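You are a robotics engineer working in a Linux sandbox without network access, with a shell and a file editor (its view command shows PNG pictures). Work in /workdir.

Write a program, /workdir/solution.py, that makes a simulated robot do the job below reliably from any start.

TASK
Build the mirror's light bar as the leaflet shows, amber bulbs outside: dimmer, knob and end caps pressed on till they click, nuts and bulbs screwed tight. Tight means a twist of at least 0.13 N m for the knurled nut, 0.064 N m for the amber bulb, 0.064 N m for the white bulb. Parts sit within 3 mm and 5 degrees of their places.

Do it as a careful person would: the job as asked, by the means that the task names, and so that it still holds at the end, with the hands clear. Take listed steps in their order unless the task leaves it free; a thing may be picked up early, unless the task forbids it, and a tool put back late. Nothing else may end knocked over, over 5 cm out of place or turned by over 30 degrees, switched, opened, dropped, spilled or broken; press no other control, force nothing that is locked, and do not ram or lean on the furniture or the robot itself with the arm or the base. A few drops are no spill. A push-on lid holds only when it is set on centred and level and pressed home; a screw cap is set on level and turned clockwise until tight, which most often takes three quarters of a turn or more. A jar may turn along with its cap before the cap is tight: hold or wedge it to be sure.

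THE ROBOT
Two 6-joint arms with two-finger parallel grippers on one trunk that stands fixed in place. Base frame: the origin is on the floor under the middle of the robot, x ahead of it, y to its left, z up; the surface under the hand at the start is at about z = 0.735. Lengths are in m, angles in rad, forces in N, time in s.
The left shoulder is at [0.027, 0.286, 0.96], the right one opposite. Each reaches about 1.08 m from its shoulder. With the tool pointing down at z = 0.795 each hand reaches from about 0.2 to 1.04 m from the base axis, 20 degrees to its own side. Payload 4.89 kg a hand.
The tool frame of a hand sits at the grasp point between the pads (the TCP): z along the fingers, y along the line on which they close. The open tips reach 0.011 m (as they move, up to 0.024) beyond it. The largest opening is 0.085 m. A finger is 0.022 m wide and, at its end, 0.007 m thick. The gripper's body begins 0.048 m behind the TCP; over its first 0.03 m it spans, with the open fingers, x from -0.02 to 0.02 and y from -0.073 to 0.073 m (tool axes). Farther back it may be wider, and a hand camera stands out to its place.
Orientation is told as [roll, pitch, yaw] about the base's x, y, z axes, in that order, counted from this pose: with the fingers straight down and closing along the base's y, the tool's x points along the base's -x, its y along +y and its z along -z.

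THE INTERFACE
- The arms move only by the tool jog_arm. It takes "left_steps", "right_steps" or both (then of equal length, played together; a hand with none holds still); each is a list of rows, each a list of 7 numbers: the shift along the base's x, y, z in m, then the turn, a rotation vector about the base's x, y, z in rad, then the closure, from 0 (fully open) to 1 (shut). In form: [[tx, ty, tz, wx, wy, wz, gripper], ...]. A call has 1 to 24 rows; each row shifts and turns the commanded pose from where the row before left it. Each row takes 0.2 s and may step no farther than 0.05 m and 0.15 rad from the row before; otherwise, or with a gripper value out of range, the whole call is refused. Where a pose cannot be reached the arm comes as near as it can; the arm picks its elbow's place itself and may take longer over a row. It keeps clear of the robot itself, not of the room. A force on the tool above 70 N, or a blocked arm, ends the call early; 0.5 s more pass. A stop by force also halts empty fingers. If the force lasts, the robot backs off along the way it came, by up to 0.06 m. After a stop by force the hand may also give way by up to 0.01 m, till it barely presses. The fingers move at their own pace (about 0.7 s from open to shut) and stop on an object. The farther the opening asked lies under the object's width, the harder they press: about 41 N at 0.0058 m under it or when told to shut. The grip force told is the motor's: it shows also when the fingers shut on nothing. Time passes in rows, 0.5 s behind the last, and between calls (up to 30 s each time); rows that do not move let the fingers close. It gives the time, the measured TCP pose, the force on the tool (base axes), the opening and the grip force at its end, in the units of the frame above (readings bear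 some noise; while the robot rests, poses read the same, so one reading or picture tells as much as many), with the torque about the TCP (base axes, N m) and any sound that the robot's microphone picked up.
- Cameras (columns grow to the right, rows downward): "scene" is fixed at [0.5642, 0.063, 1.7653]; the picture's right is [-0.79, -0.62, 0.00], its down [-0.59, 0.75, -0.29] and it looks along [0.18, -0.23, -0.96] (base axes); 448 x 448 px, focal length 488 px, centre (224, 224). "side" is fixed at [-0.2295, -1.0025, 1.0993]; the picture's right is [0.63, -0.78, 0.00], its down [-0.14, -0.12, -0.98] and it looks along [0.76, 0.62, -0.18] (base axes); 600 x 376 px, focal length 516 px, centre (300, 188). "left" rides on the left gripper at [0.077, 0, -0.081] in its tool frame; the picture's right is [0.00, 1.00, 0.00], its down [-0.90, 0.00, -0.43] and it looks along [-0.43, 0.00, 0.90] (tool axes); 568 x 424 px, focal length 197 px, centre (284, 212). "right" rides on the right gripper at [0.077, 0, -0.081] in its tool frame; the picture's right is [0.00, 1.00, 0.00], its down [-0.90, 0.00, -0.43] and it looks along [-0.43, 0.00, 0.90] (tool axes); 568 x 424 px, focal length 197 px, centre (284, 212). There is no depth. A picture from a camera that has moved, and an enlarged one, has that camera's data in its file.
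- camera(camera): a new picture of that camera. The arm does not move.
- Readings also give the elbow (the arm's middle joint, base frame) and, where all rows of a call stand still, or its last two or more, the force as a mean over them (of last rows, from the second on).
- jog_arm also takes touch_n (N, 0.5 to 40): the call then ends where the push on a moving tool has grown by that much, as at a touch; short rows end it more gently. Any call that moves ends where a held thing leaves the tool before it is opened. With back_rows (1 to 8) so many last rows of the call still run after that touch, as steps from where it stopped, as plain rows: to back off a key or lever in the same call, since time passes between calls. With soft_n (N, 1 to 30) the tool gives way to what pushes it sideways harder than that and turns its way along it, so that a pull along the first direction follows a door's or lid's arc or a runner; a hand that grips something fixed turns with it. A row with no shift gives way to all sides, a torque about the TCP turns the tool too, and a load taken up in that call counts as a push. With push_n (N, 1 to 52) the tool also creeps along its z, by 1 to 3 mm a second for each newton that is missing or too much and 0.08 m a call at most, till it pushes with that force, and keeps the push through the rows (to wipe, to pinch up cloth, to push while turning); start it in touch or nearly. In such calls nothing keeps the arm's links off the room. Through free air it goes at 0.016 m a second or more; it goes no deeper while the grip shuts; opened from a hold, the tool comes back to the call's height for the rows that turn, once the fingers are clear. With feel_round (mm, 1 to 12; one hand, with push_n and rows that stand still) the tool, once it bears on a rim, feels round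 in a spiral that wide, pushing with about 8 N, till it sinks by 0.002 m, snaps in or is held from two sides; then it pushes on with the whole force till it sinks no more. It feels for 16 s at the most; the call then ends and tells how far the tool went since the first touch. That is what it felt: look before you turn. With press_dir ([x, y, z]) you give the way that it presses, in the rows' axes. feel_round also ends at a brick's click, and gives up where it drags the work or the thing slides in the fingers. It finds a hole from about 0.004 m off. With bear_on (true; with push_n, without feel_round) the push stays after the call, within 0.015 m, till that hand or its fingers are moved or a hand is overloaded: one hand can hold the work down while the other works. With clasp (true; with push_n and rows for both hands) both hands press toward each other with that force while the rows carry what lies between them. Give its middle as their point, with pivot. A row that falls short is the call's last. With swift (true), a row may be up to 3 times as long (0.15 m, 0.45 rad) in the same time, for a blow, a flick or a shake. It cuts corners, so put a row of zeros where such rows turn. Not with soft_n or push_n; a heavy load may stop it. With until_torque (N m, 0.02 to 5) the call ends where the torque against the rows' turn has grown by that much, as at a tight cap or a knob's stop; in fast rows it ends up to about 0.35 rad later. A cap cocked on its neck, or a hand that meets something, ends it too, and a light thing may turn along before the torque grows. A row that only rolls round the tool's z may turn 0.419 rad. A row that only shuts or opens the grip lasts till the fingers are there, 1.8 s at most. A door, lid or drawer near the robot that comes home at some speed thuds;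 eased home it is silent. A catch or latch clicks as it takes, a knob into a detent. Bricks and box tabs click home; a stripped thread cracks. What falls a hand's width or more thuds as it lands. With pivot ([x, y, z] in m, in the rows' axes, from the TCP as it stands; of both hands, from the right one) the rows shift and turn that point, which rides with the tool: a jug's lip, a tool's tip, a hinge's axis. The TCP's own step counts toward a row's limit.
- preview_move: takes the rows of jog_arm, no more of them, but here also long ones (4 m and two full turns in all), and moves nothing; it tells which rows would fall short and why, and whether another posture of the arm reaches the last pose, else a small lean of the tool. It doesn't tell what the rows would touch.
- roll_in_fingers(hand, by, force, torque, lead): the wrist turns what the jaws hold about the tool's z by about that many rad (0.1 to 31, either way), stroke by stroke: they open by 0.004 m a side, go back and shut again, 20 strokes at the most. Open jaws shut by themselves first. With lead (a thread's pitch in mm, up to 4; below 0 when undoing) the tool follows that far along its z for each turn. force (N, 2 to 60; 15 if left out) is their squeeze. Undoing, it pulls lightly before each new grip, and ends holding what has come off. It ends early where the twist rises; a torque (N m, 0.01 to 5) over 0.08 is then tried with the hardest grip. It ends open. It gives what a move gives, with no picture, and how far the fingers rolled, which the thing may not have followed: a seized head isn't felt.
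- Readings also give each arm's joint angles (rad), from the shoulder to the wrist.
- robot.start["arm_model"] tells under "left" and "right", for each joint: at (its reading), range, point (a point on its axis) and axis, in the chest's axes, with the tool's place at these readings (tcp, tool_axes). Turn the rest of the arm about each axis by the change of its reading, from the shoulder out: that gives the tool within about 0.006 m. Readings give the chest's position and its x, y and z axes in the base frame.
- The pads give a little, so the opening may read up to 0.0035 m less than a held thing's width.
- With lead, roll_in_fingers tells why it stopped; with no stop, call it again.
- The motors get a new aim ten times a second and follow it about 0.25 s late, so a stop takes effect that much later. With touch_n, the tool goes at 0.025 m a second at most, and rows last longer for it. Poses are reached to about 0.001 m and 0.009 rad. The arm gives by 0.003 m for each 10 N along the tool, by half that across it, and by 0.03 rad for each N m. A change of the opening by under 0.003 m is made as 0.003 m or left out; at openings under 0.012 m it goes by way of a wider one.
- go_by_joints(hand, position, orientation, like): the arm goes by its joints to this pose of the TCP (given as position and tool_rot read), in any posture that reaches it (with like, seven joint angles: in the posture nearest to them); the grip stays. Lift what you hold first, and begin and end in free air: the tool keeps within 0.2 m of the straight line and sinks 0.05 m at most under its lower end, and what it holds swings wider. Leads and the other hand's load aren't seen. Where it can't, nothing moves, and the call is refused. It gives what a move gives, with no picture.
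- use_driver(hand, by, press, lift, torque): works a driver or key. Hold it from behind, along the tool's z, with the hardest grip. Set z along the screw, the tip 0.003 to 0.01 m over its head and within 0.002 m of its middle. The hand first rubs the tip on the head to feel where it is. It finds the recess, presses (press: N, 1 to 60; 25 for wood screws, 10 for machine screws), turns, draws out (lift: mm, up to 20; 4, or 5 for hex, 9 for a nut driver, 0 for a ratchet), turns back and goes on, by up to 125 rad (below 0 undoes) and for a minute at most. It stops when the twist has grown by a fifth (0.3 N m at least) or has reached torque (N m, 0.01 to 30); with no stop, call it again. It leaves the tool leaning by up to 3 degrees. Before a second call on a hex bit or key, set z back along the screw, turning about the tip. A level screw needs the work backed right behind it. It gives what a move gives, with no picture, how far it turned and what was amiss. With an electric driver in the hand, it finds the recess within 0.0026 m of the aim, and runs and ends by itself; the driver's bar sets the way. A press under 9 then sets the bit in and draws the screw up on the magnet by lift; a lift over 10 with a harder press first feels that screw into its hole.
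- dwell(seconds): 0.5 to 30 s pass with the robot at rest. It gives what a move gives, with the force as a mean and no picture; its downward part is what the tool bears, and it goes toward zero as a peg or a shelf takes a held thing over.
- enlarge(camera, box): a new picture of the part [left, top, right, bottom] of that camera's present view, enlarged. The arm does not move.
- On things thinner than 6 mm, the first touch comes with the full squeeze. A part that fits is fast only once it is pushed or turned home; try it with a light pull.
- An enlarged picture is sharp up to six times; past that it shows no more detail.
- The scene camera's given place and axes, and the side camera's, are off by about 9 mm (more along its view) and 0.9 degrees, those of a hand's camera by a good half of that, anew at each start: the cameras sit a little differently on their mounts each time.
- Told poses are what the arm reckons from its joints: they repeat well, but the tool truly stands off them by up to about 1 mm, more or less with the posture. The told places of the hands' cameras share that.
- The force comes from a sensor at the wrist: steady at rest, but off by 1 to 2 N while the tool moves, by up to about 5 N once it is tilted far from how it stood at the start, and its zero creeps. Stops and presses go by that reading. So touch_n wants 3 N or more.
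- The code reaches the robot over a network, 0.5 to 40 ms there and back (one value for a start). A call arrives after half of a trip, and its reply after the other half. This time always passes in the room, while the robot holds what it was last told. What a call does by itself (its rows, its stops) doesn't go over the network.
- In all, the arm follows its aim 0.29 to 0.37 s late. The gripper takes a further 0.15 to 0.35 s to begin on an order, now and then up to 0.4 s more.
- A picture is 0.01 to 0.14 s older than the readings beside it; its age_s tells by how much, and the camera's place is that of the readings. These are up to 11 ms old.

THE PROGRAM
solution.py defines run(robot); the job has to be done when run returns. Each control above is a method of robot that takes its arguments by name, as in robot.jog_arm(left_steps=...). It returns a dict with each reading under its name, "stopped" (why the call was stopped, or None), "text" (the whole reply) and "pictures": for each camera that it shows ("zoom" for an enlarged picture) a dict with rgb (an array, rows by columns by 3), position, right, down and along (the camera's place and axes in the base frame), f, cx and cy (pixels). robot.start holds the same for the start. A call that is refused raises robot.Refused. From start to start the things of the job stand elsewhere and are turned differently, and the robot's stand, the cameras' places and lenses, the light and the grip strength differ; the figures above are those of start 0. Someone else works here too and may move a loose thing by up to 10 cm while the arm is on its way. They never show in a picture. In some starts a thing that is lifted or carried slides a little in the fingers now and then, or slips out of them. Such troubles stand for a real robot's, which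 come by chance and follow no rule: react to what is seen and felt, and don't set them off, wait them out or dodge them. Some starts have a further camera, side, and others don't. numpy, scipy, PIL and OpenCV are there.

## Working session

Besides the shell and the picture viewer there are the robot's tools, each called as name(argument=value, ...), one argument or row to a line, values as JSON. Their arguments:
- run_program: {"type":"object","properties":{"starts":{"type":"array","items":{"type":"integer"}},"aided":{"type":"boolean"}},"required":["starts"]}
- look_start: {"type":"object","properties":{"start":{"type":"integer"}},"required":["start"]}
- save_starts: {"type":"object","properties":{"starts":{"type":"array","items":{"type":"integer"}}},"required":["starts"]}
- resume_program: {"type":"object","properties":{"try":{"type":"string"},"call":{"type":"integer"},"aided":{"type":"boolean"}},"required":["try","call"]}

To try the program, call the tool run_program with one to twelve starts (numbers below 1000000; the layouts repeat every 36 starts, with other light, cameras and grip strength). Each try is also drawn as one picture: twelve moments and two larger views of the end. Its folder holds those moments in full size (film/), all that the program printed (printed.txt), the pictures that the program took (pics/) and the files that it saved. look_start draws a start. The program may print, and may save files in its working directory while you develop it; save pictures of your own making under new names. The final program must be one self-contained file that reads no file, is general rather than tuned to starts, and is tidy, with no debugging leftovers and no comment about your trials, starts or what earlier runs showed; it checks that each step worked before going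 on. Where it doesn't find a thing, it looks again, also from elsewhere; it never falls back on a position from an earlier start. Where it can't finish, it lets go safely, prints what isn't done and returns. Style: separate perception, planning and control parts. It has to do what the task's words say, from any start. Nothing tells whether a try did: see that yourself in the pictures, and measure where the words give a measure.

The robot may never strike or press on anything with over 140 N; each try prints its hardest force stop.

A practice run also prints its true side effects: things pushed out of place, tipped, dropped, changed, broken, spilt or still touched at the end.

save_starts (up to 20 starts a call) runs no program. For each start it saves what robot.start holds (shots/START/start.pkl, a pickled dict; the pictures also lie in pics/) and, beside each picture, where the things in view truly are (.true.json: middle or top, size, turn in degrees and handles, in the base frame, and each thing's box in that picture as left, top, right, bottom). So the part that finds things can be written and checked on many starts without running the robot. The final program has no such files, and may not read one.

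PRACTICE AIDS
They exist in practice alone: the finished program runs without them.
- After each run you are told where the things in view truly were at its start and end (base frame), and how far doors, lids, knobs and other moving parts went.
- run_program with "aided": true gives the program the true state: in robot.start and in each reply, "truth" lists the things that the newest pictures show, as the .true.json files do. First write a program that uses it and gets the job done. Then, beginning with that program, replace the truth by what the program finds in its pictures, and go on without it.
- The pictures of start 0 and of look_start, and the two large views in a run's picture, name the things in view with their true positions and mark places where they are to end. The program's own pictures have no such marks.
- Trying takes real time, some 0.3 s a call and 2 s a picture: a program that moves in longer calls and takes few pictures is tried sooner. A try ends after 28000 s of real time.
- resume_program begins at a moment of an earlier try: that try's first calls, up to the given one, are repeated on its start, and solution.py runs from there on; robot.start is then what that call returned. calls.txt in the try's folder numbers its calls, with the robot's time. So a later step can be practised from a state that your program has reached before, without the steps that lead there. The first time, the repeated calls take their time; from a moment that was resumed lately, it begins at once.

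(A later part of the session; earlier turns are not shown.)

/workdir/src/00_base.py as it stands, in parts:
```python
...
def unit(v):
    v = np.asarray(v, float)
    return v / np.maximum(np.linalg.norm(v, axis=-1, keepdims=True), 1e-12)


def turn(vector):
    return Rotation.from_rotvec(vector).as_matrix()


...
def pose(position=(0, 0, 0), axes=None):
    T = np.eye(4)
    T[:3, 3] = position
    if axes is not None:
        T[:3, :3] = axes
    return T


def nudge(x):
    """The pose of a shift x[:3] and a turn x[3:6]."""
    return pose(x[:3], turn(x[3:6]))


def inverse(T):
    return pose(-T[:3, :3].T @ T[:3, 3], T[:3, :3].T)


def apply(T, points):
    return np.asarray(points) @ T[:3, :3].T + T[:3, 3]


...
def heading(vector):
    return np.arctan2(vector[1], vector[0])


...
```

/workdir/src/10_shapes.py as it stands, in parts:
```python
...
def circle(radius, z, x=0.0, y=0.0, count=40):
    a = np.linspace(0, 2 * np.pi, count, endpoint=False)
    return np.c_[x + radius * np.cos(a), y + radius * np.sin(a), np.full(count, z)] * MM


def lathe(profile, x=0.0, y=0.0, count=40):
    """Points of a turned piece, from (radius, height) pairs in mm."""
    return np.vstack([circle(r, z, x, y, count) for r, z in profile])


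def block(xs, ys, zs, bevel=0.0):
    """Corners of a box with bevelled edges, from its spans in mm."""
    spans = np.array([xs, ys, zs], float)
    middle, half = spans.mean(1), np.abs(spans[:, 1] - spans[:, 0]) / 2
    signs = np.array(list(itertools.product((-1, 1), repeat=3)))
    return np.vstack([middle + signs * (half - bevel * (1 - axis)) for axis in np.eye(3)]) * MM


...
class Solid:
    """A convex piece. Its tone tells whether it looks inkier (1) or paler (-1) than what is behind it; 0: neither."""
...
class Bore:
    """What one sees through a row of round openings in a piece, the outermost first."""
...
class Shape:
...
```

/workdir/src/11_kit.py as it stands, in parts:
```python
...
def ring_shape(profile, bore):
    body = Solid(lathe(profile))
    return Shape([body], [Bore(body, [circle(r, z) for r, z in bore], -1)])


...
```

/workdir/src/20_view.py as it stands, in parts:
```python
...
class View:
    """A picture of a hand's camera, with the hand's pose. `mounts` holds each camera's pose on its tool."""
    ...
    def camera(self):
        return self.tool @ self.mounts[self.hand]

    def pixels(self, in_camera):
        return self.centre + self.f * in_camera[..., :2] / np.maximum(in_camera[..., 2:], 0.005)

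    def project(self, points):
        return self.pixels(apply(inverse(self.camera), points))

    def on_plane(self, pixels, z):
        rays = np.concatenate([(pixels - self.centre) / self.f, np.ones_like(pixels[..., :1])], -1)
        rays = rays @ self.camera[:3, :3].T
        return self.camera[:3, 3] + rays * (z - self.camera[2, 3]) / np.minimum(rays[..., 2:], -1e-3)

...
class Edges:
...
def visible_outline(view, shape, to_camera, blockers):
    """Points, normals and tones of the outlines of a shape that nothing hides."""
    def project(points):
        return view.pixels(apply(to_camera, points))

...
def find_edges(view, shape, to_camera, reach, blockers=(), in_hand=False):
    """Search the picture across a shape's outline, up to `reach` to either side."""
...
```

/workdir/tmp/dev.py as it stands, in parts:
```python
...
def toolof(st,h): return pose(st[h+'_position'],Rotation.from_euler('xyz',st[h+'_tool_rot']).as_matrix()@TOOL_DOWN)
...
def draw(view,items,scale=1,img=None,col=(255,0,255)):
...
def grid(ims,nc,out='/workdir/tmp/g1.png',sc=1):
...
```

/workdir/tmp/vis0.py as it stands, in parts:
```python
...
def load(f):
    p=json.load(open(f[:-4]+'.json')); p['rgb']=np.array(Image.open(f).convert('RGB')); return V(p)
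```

View /workdir/tmp/g1.png

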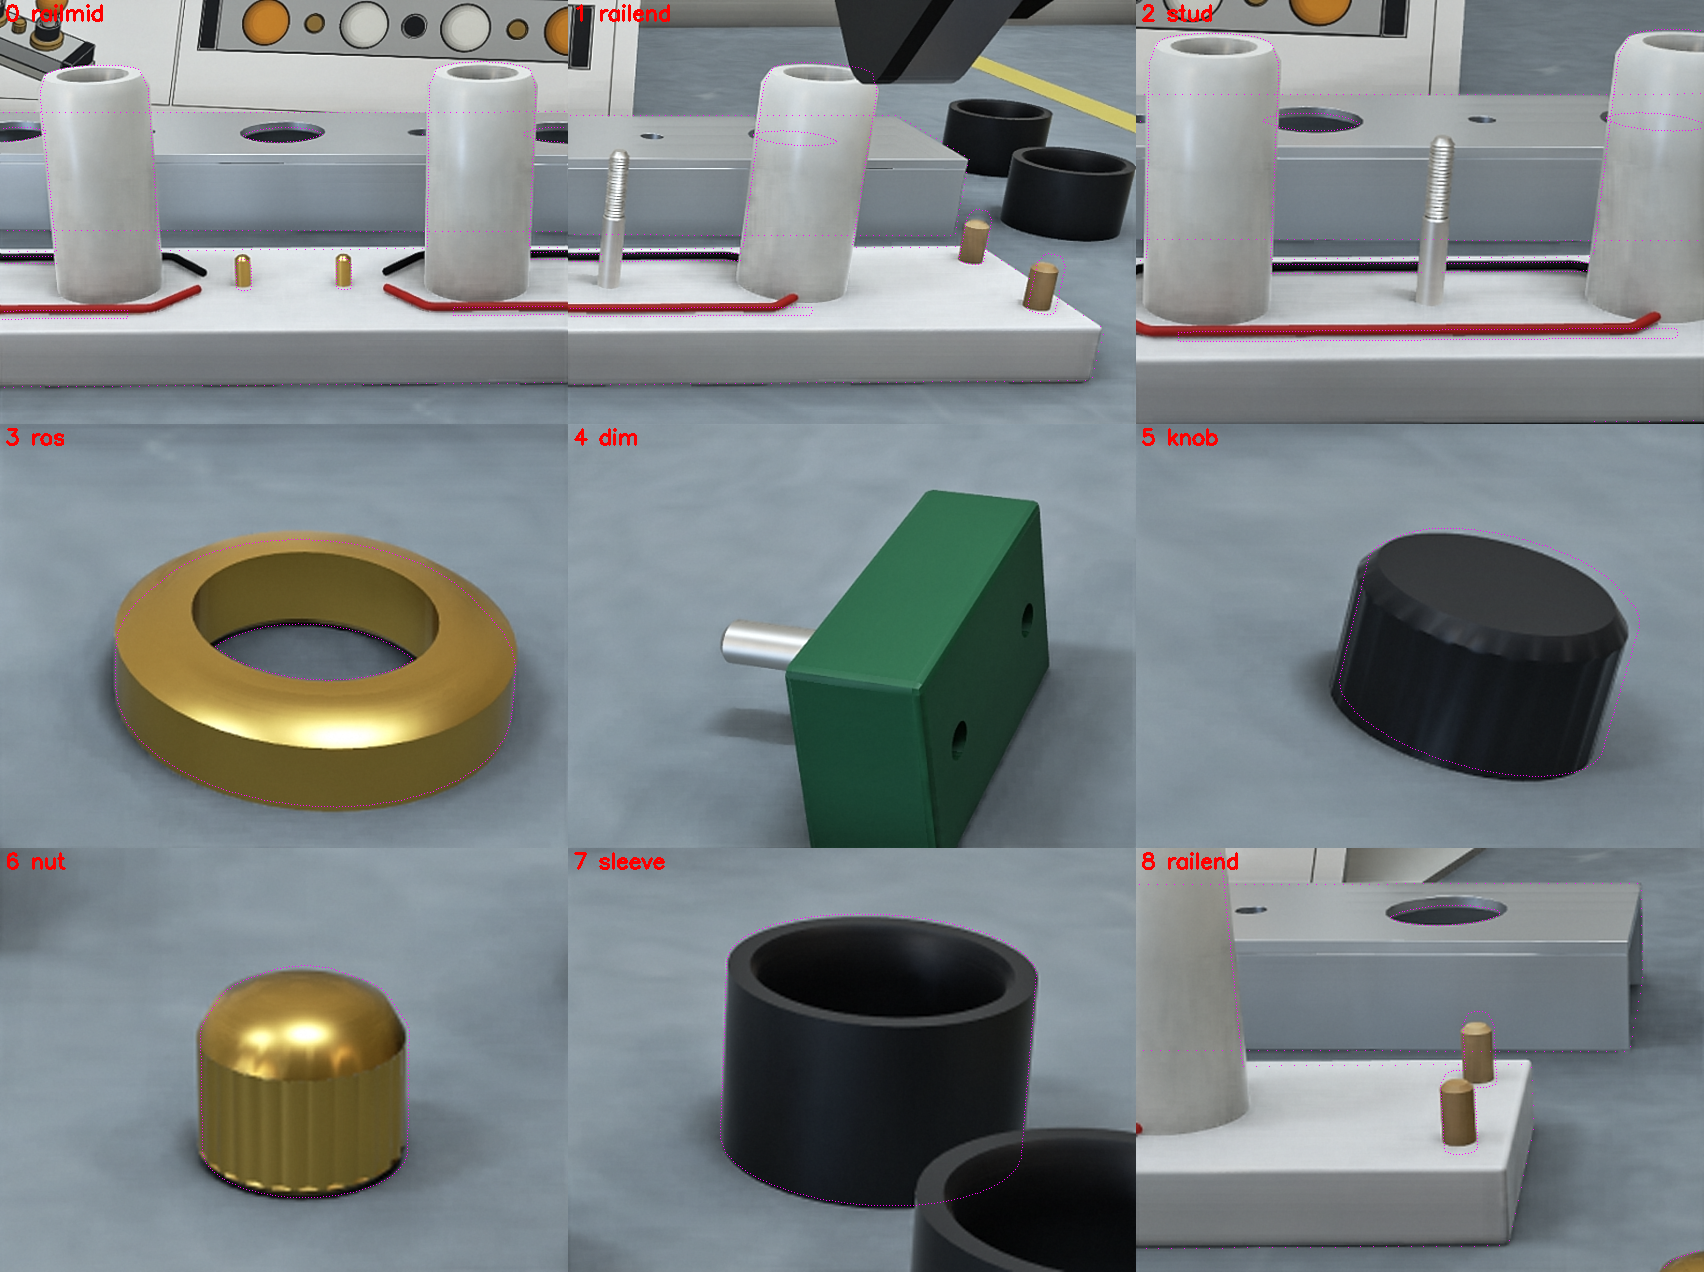

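View /workdir/tmp/g2.png

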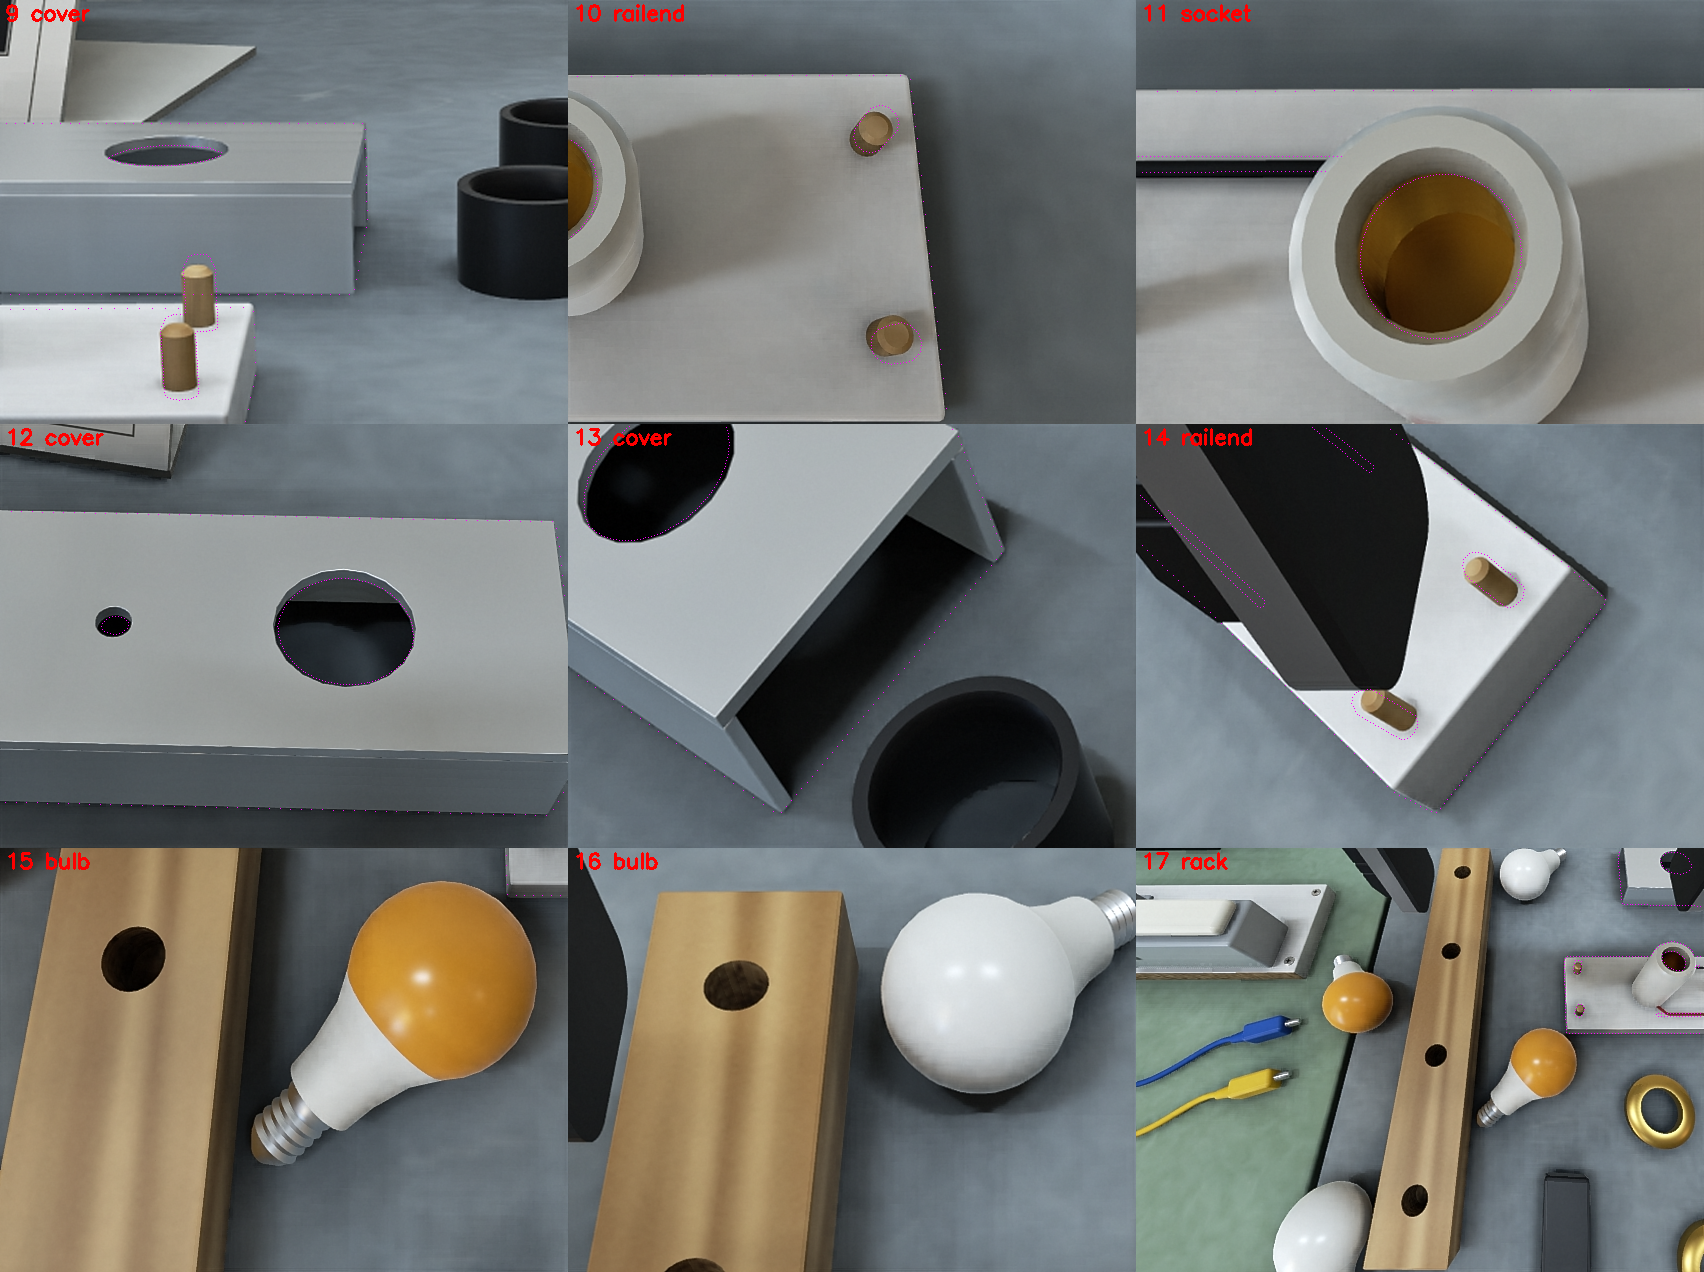

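View /workdir/tmp/g3.png

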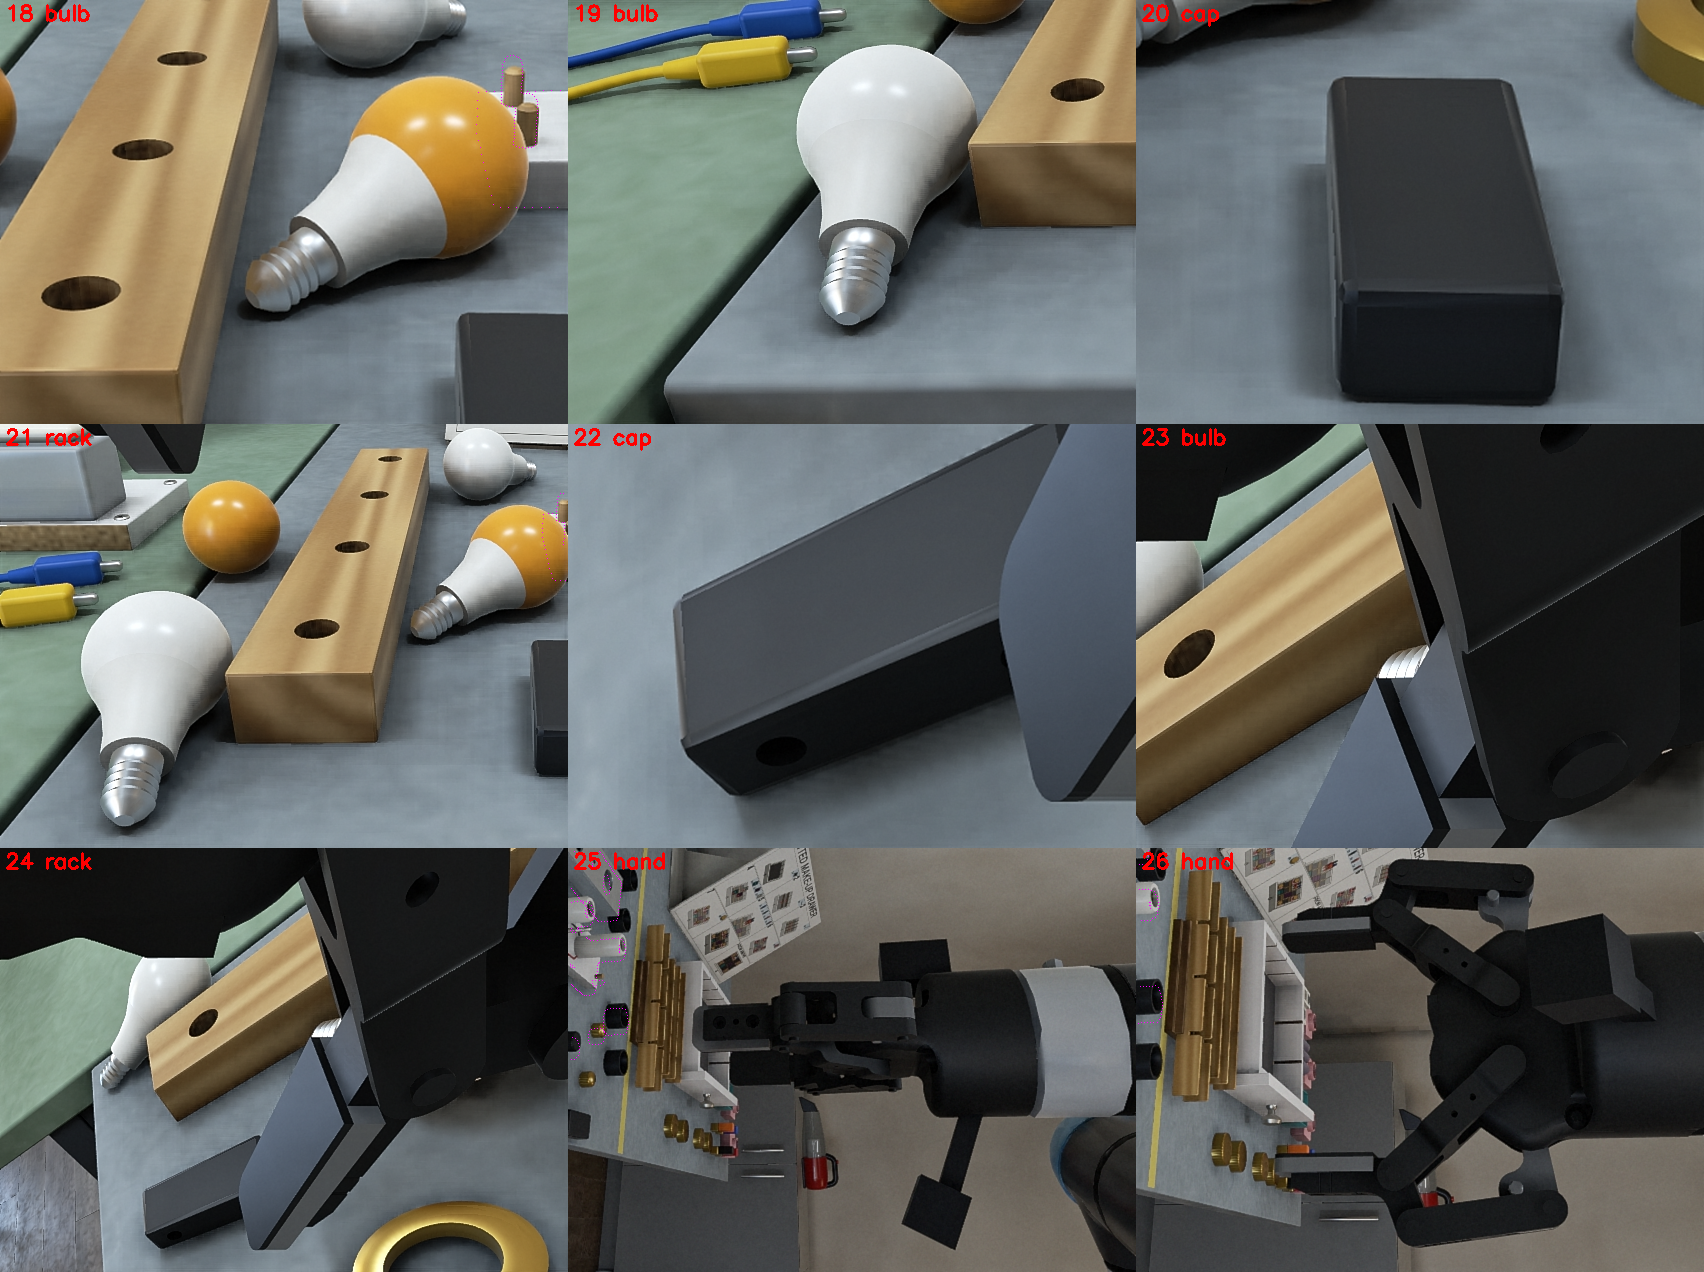

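```bash
cd /workdir; cat > tmp/dims.py <<'E'
exec(open('/workdir/tmp/dev.py').read())
from scipy.spatial import cKDTree
M={'right':CAMERA_ON_TOOL@nudge([0.0024,0.0037,0.0076,0.006,0.0028,0.0063]),'left':CAMERA_ON_TOOL}
D=pickle.load(open('runs/008_start0/D.pkl','rb'))
Z=[View(p,h,toolof(st,h),0.085,M) for t,h,st,p in D if t!='wide']
C=[View(p,h,toolof(st,h),0.085,M) for t,h,st,p in pickle.load(open('runs/007_start0/D.pkl','rb')) if t=='calz']
for v in C: v.clear[325:,:140]=0; v.clear[325:,415:]=0
def flat(x,y,a=0,z=0): return pose((x*MM,y*MM,TABLE+z*MM),turn(UP*a*DEG))
def dims(build,P,views,free,iters=(2,1,0.7,0.5,0.5)):
    P=dict(P)
    for reach in iters:
        def outl(P):
            items,mount=build(P); out=[]
            for v in views:
                for sh,T in items:
                    tc=inverse(v.tool@mount)@T
                    p,n,t=visible_outline(v,sh,tc,[]); out.append((v.pixels(apply(tc,p)),n,t))
            return out
        items,mount=build(P); E=[]
        for v in views:
            for sh,T in items:
                tc=inverse(v.tool@mount)@T; e=find_edges(v,sh,tc,reach*MM); E.append((e,v.f/apply(tc,e.points)[:,2] if len(e.points) else np.zeros(0)))
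        def res(P):
            r=[]
            for (e,s),(q,n,t) in zip(E,outl(P)):
                if not len(e.points): continue
                if not len(q): r.append(np.zeros(len(s))); continue
                d,k=cKDTree(np.c_[q,n*8]).query(np.c_[e.found,e.normals*8]); r.append(np.sum((q[k]-e.found)*n[k],1)/s*1000)
            return np.concatenate(r)
        r=res(P); J=np.array([np.clip((res({**P,k:P[k]+0.1})-res({**P,k:P[k]-0.1}))/0.2,-8,8) for k in free]).T
        st=np.zeros(len(free))
        for w in (0.6,0.4,0.3,0.25,0.25):
            W=1/(1+((r+J@st)/(w*reach+0.05))**2)**2; A=J.T@(W[:,None]*J)+0.5*np.eye(len(free)); st=-np.linalg.solve(A,J.T@(W*r))
        for k,d in zip(free,st): P[k]+=d
    print(len(r),np.median(np.abs(r)),{k:round(float(P[k]),2) for k in free})
    return P
def mount(P): return CAMERA_ON_TOOL@nudge(np.array([P['m%d'%i] for i in range(6)])*[1,1,1,3,3,3]*MM)
M0=dict(m0=2.4,m1=3.7,m2=7.6,m3=2,m4=0.93,m5=2.1)
def rail(P):
    S=[-1.5*P['sp'],-.5*P['sp'],.5*P['sp'],1.5*P['sp']]; B=P['B']
    so=[Solid(block((-207,207),(-30,30),(0,B),0.5),-1)]; bo=[]
    for x in S:
        so.append(Solid(lathe([(P['sr'],B),(P['sr'],66),(11.5,P['st'])],x),-1)); bo.append(Bore(so[-1],[circle(P['mr'],P['st'],x),circle(P['lr'],P['lz'],x)]))
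    so+=[Solid(lathe([(P['pr'],B),(P['pr'],P['pz']-1.2),(P['pr']-1,P['pz'])],x,count=16)) for x in(-P['px'],P['px'])]
    so+=[Solid(lathe([(P['er'],B),(P['er'],P['ez']-1.3),(P['er']-1.2,P['ez'])],x,y,16)) for x in(-P['ex'],P['ex']) for y in(-P['ey'],P['ey'])]
    so+=[Solid(rod((s*45,y,P['wz']),(s*128,y,P['wz']),P['wr'])) for s in(-1,1) for y in(-P['wy'],P['wy'])]
    body=Solid(block((-188,188),(-29,29),(0,26),0.3),0)
    holes=[(x,P['h1']) for x in S]+[(x*P['sp'],P['h2']) for x in(-1,1)]+[(0,P['h3'])]
    cov=Shape([body],[Bore(body,[circle(r,26,x),circle(r,26-P['ct'],x)]) for x,r in holes])
    return [(Shape(so,bo),flat(P['x'],P['y'],P['a'],P['z'])),(cov,flat(P['cx'],P['cy'],P['ca'],P['z']))],mount(P)
if __name__=='__main__':
    P=dict(M0,sp=95,B=15,sr=13,st=70,mr=8.5,lr=7.5,lz=65,pr=2,pz=22,px=13,er=3,ez=26,ex=197.5,ey=18,wz=16,wy=19,wr=1,h1=14.2,h2=3.5,h3=4.5,ct=3,x=805.2,y=-259.6,a=-90.1,z=0,cx=920.2,cy=-298.1,ca=-92)
    P=dims(rail,P,C+[Z[i] for i in (0,2,8,9,10,11,12,13)],list(P))
    pickle.dump(P,open('tmp/P.pkl','wb'))
E
time python3 tmp/dims.py
```

```text
10709 0.11254480403900227 {'m0': 2.12, 'm1': 3.6, 'm2': 7.28, 'm3': 1.57, 'm4': 1.42, 'm5': 1.31, 'sp': 94.97, 'B': 14.51, 'sr': 13.6, 'st': 69.78, 'mr': 8.25, 'lr': 7.28, 'lz': 64.94, 'pr': 1.72, 'pz': 22.75, 'px': 12.99, 'er': 2.93, 'ez': 25.78, 'ex': 197.53, 'ey': 16.95, 'wz': 15.7, 'wy': 18.97, 'wr': 0.97, 'h1': 14.39, 'h2': 3.63, 'h3': 4.33, 'ct': 3.04, 'x': 805.07, 'y': -259.36, 'a': -89.96, 'z': 0.55, 'cx': 920.22, 'cy': -297.82, 'ca': -91.9}
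real	1m33.822s
user	1m33.269s
sys	0m0.329s
```

```bash
cd /workdir; cat > tmp/dims2.py <<'E'
__name__='x'
exec(open('/workdir/tmp/dims.py').read())
P0=pickle.load(open('tmp/P.pkl','rb')); M['right']=mount(P0); MT=M['right']
ims=[]
def show(b,P,vs):
    for v in vs: ims.append(np.ascontiguousarray(draw(v,b(P)[0],col=(255,0,0))[::-1,::-1]))
def tri(obs):
    A=np.zeros((3,3));b=np.zeros(3)
    for i,(u,w) in obs:
        v=Z[i]; q=np.array([567-u,423-w]); d=unit(v.camera[:3,:3]@np.r_[(q-v.centre)/v.f,1]); Q=np.eye(3)-np.outer(d,d); A+=Q; b+=Q@v.camera[:3,3]
    return np.linalg.solve(A,b)
g=tri([(15,(443,132)),(18,(437,165))]); t=tri([(15,(258,310)),(18,(252,297))]); print(g,t,np.linalg.norm(g-t),np.degrees(np.arcsin((g-t)[2]/np.linalg.norm(g-t))))
print('rack holes',tri([(15,(133,111)),(18,(143,150)),(21,(352,123))]) ,tri([(17,(300,207)),(21,(352,123))]),tri([(17,(279,352)),(21,(317,204))]),tri([(17,(315,103)),(21,(374,71))]),tri([(17,(326,24)),(21,(390,35))]))
def onp(i,u,w,z): return Z[i].on_plane(np.array([567-u,423-w],float),z)
print('corners',[onp(21,*q,0.76) for q in [(226,250),(374,249),(361,25),(429,25)]],onp(21,234,318,0.7355),onp(21,377,317,0.7355))
print('stud top',onp(2,306,137,0.79),tri([(2,(306,137)),(1,(51,151))]))
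def bulb(P):
    R=P['R']; globe=[(R*np.cos(a),R*np.sin(a)) for a in np.linspace(-25,89,14)*DEG]
    z0=-R*np.sin(25*DEG)
    pr=[(R*np.cos(25*DEG),z0),(P['r1'],-16),(P['r2'],-23),(P['r3'],-30),(P['r4'],-P['zn'])]
    so=[Solid(lathe(globe,count=32),1)]+[Solid(lathe(pr[i:i+2],count=24),-1) for i in range(4)]+[Solid(lathe([(7,-P['zn']),(7,-P['L']+5),(2.5,-P['L'])],count=16),0)]
    a=P['a']*DEG;e=P['e']*DEG; ax=np.array([np.cos(a)*np.cos(e),np.sin(a)*np.cos(e),np.sin(e)]); y=unit(np.cross(UP,ax))
    return [(Shape(so),pose(np.array([P['x'],P['y'],P['z']])*MM,np.c_[np.cross(y,ax),y,ax]))],MT
P=dict(R=22.5,r1=17,r2=13,r3=11,r4=10,zn=37,L=np.linalg.norm(g-t)*1000,x=g[0]*1000,y=g[1]*1000,z=g[2]*1000,a=heading(g-t)/DEG,e=16)
P=dims(bulb,P,[Z[15],Z[18]],[k for k in P if k not in('L','zn')],(3,2,1,1,0.5)); show(bulb,P,[Z[15],Z[18]])
def ros(P):
    return [(ring_shape([(P['r'],0),(P['r'],P['h1']),(20,P['h2']),(P['ri'],P['h3'])],[(P['ri'],P['h3']),(P['ri'],0.3)]),flat(P['x'],P['y'],0,0.5))],MT
P=dict(r=23,h1=6,h2=8.5,h3=10,ri=14,x=700,y=-306); P=dims(ros,P,[Z[3]]+C[:3]+C[6:9],list(P)); show(ros,P,[Z[3]])
def dim(P):
    so=[Solid(block((-P['l'],P['l']),(-15,15),(0,P['h']),0.7)),Solid(lathe([(3,P['h']+3),(3,P['s']-1),(2,P['s'])],count=12),-1)]
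    return [(Shape(so),flat(P['x'],P['y'],P['a'],0.5)@pose((0,0,0.015),turn(-EX*np.pi/2))@pose((0,0,-0.02)))],MT
P=dict(l=22,h=16,s=40,x=653,y=-228,a=-12); P=dims(dim,P,[Z[4]]+C[1:3]+[C[4]],list(P),(3,2,1,1,.5)); show(dim,P,[Z[4],C[1]])
def cap(P):
    return [(Shape([Solid(block((-P['l'],P['l']),(-P['w'],P['w']),(0,P['h']),P['b']))]),flat(P['x'],P['y'],P['a'],0.5))],MT
Z[22].clear[:,:160]=0
P=dict(l=29,w=14,h=17,b=1.5,x=656,y=-49,a=-3); P=dims(cap,P,[Z[20],Z[22]],list(P)); show(cap,P,[Z[20],Z[22]])
v=Z[25]; im=v.rgb.copy()
T=toolof([d for d in D if d[0]=='hand'][0][2],'right')
for x in np.arange(-0.06,0.13,0.02):
    for z in np.arange(-0.2,0.03,0.02):
        q=v.project(apply(T,[x,0,z])).round().astype(int); cv2.circle(im,tuple(q),3 if abs(x)<1e-6 or abs(z)<1e-6 else 1,(255,255,0),-1)
ims.append(im[::-1,::-1]); v=Z[26]; im=v.rgb.copy()
T=toolof([d for d in D if d[0]=='hand'][1][2],'right')
for x in np.arange(-0.08,0.09,0.02):
    for z in np.arange(-0.2,0.03,0.02):
        q=v.project(apply(T,[0,x,z])).round().astype(int); cv2.circle(im,tuple(q),3 if abs(x)<1e-6 or abs(z)<1e-6 else 1,(255,255,0),-1)
ims.append(im[::-1,::-1])
grid(ims,3)
E
time python3 tmp/dims2.py
```

```text
[ 0.7505 -0.0354  0.7577] [0.7124 0.0082 0.7407] 0.06028402893592021 16.30450842916235
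rack holes [0.7549 0.0377 0.7605] [0.755  0.0375 0.7604] [0.6749 0.0373 0.7608] [0.835  0.0378 0.7604] [0.9157 0.038  0.7602]
corners [array([0.6456, 0.0595, 0.76  ]), array([0.6455, 0.0146, 0.76  ]), array([0.9447, 0.0601, 0.76  ]), array([0.9435, 0.0148, 0.76  ])] [0.6452 0.0604 0.7355] [0.6452 0.0152 0.7355]
stud top [ 0.7901 -0.3504  0.79  ] [ 0.496  -0.2776  0.8681]
374 0.07668751221522663 {'R': 22.0, 'r1': 16.49, 'r2': 12.84, 'r3': 11.06, 'r4': 10.11, 'x': 751.23, 'y': -35.09, 'z': 756.8, 'a': -48.81, 'e': 16.42}
1031 0.2105633244194966 {'r': 23.0, 'h1': 7.05, 'h2': 9.68, 'h3': 10.25, 'ri': 14.73, 'x': 699.57, 'y': -306.04}
555 0.07078677392613769 {'l': 21.78, 'h': 17.54, 's': 39.23, 'x': 651.97, 'y': -227.74, 'a': -12.23}
539 0.041376982726678335 {'l': 27.52, 'w': 13.23, 'h': 16.68, 'b': 0.47, 'x': 654.51, 'y': -48.19, 'a': -2.62}
real	0m5.376s
user	0m4.903s
sys	0m0.380s
```

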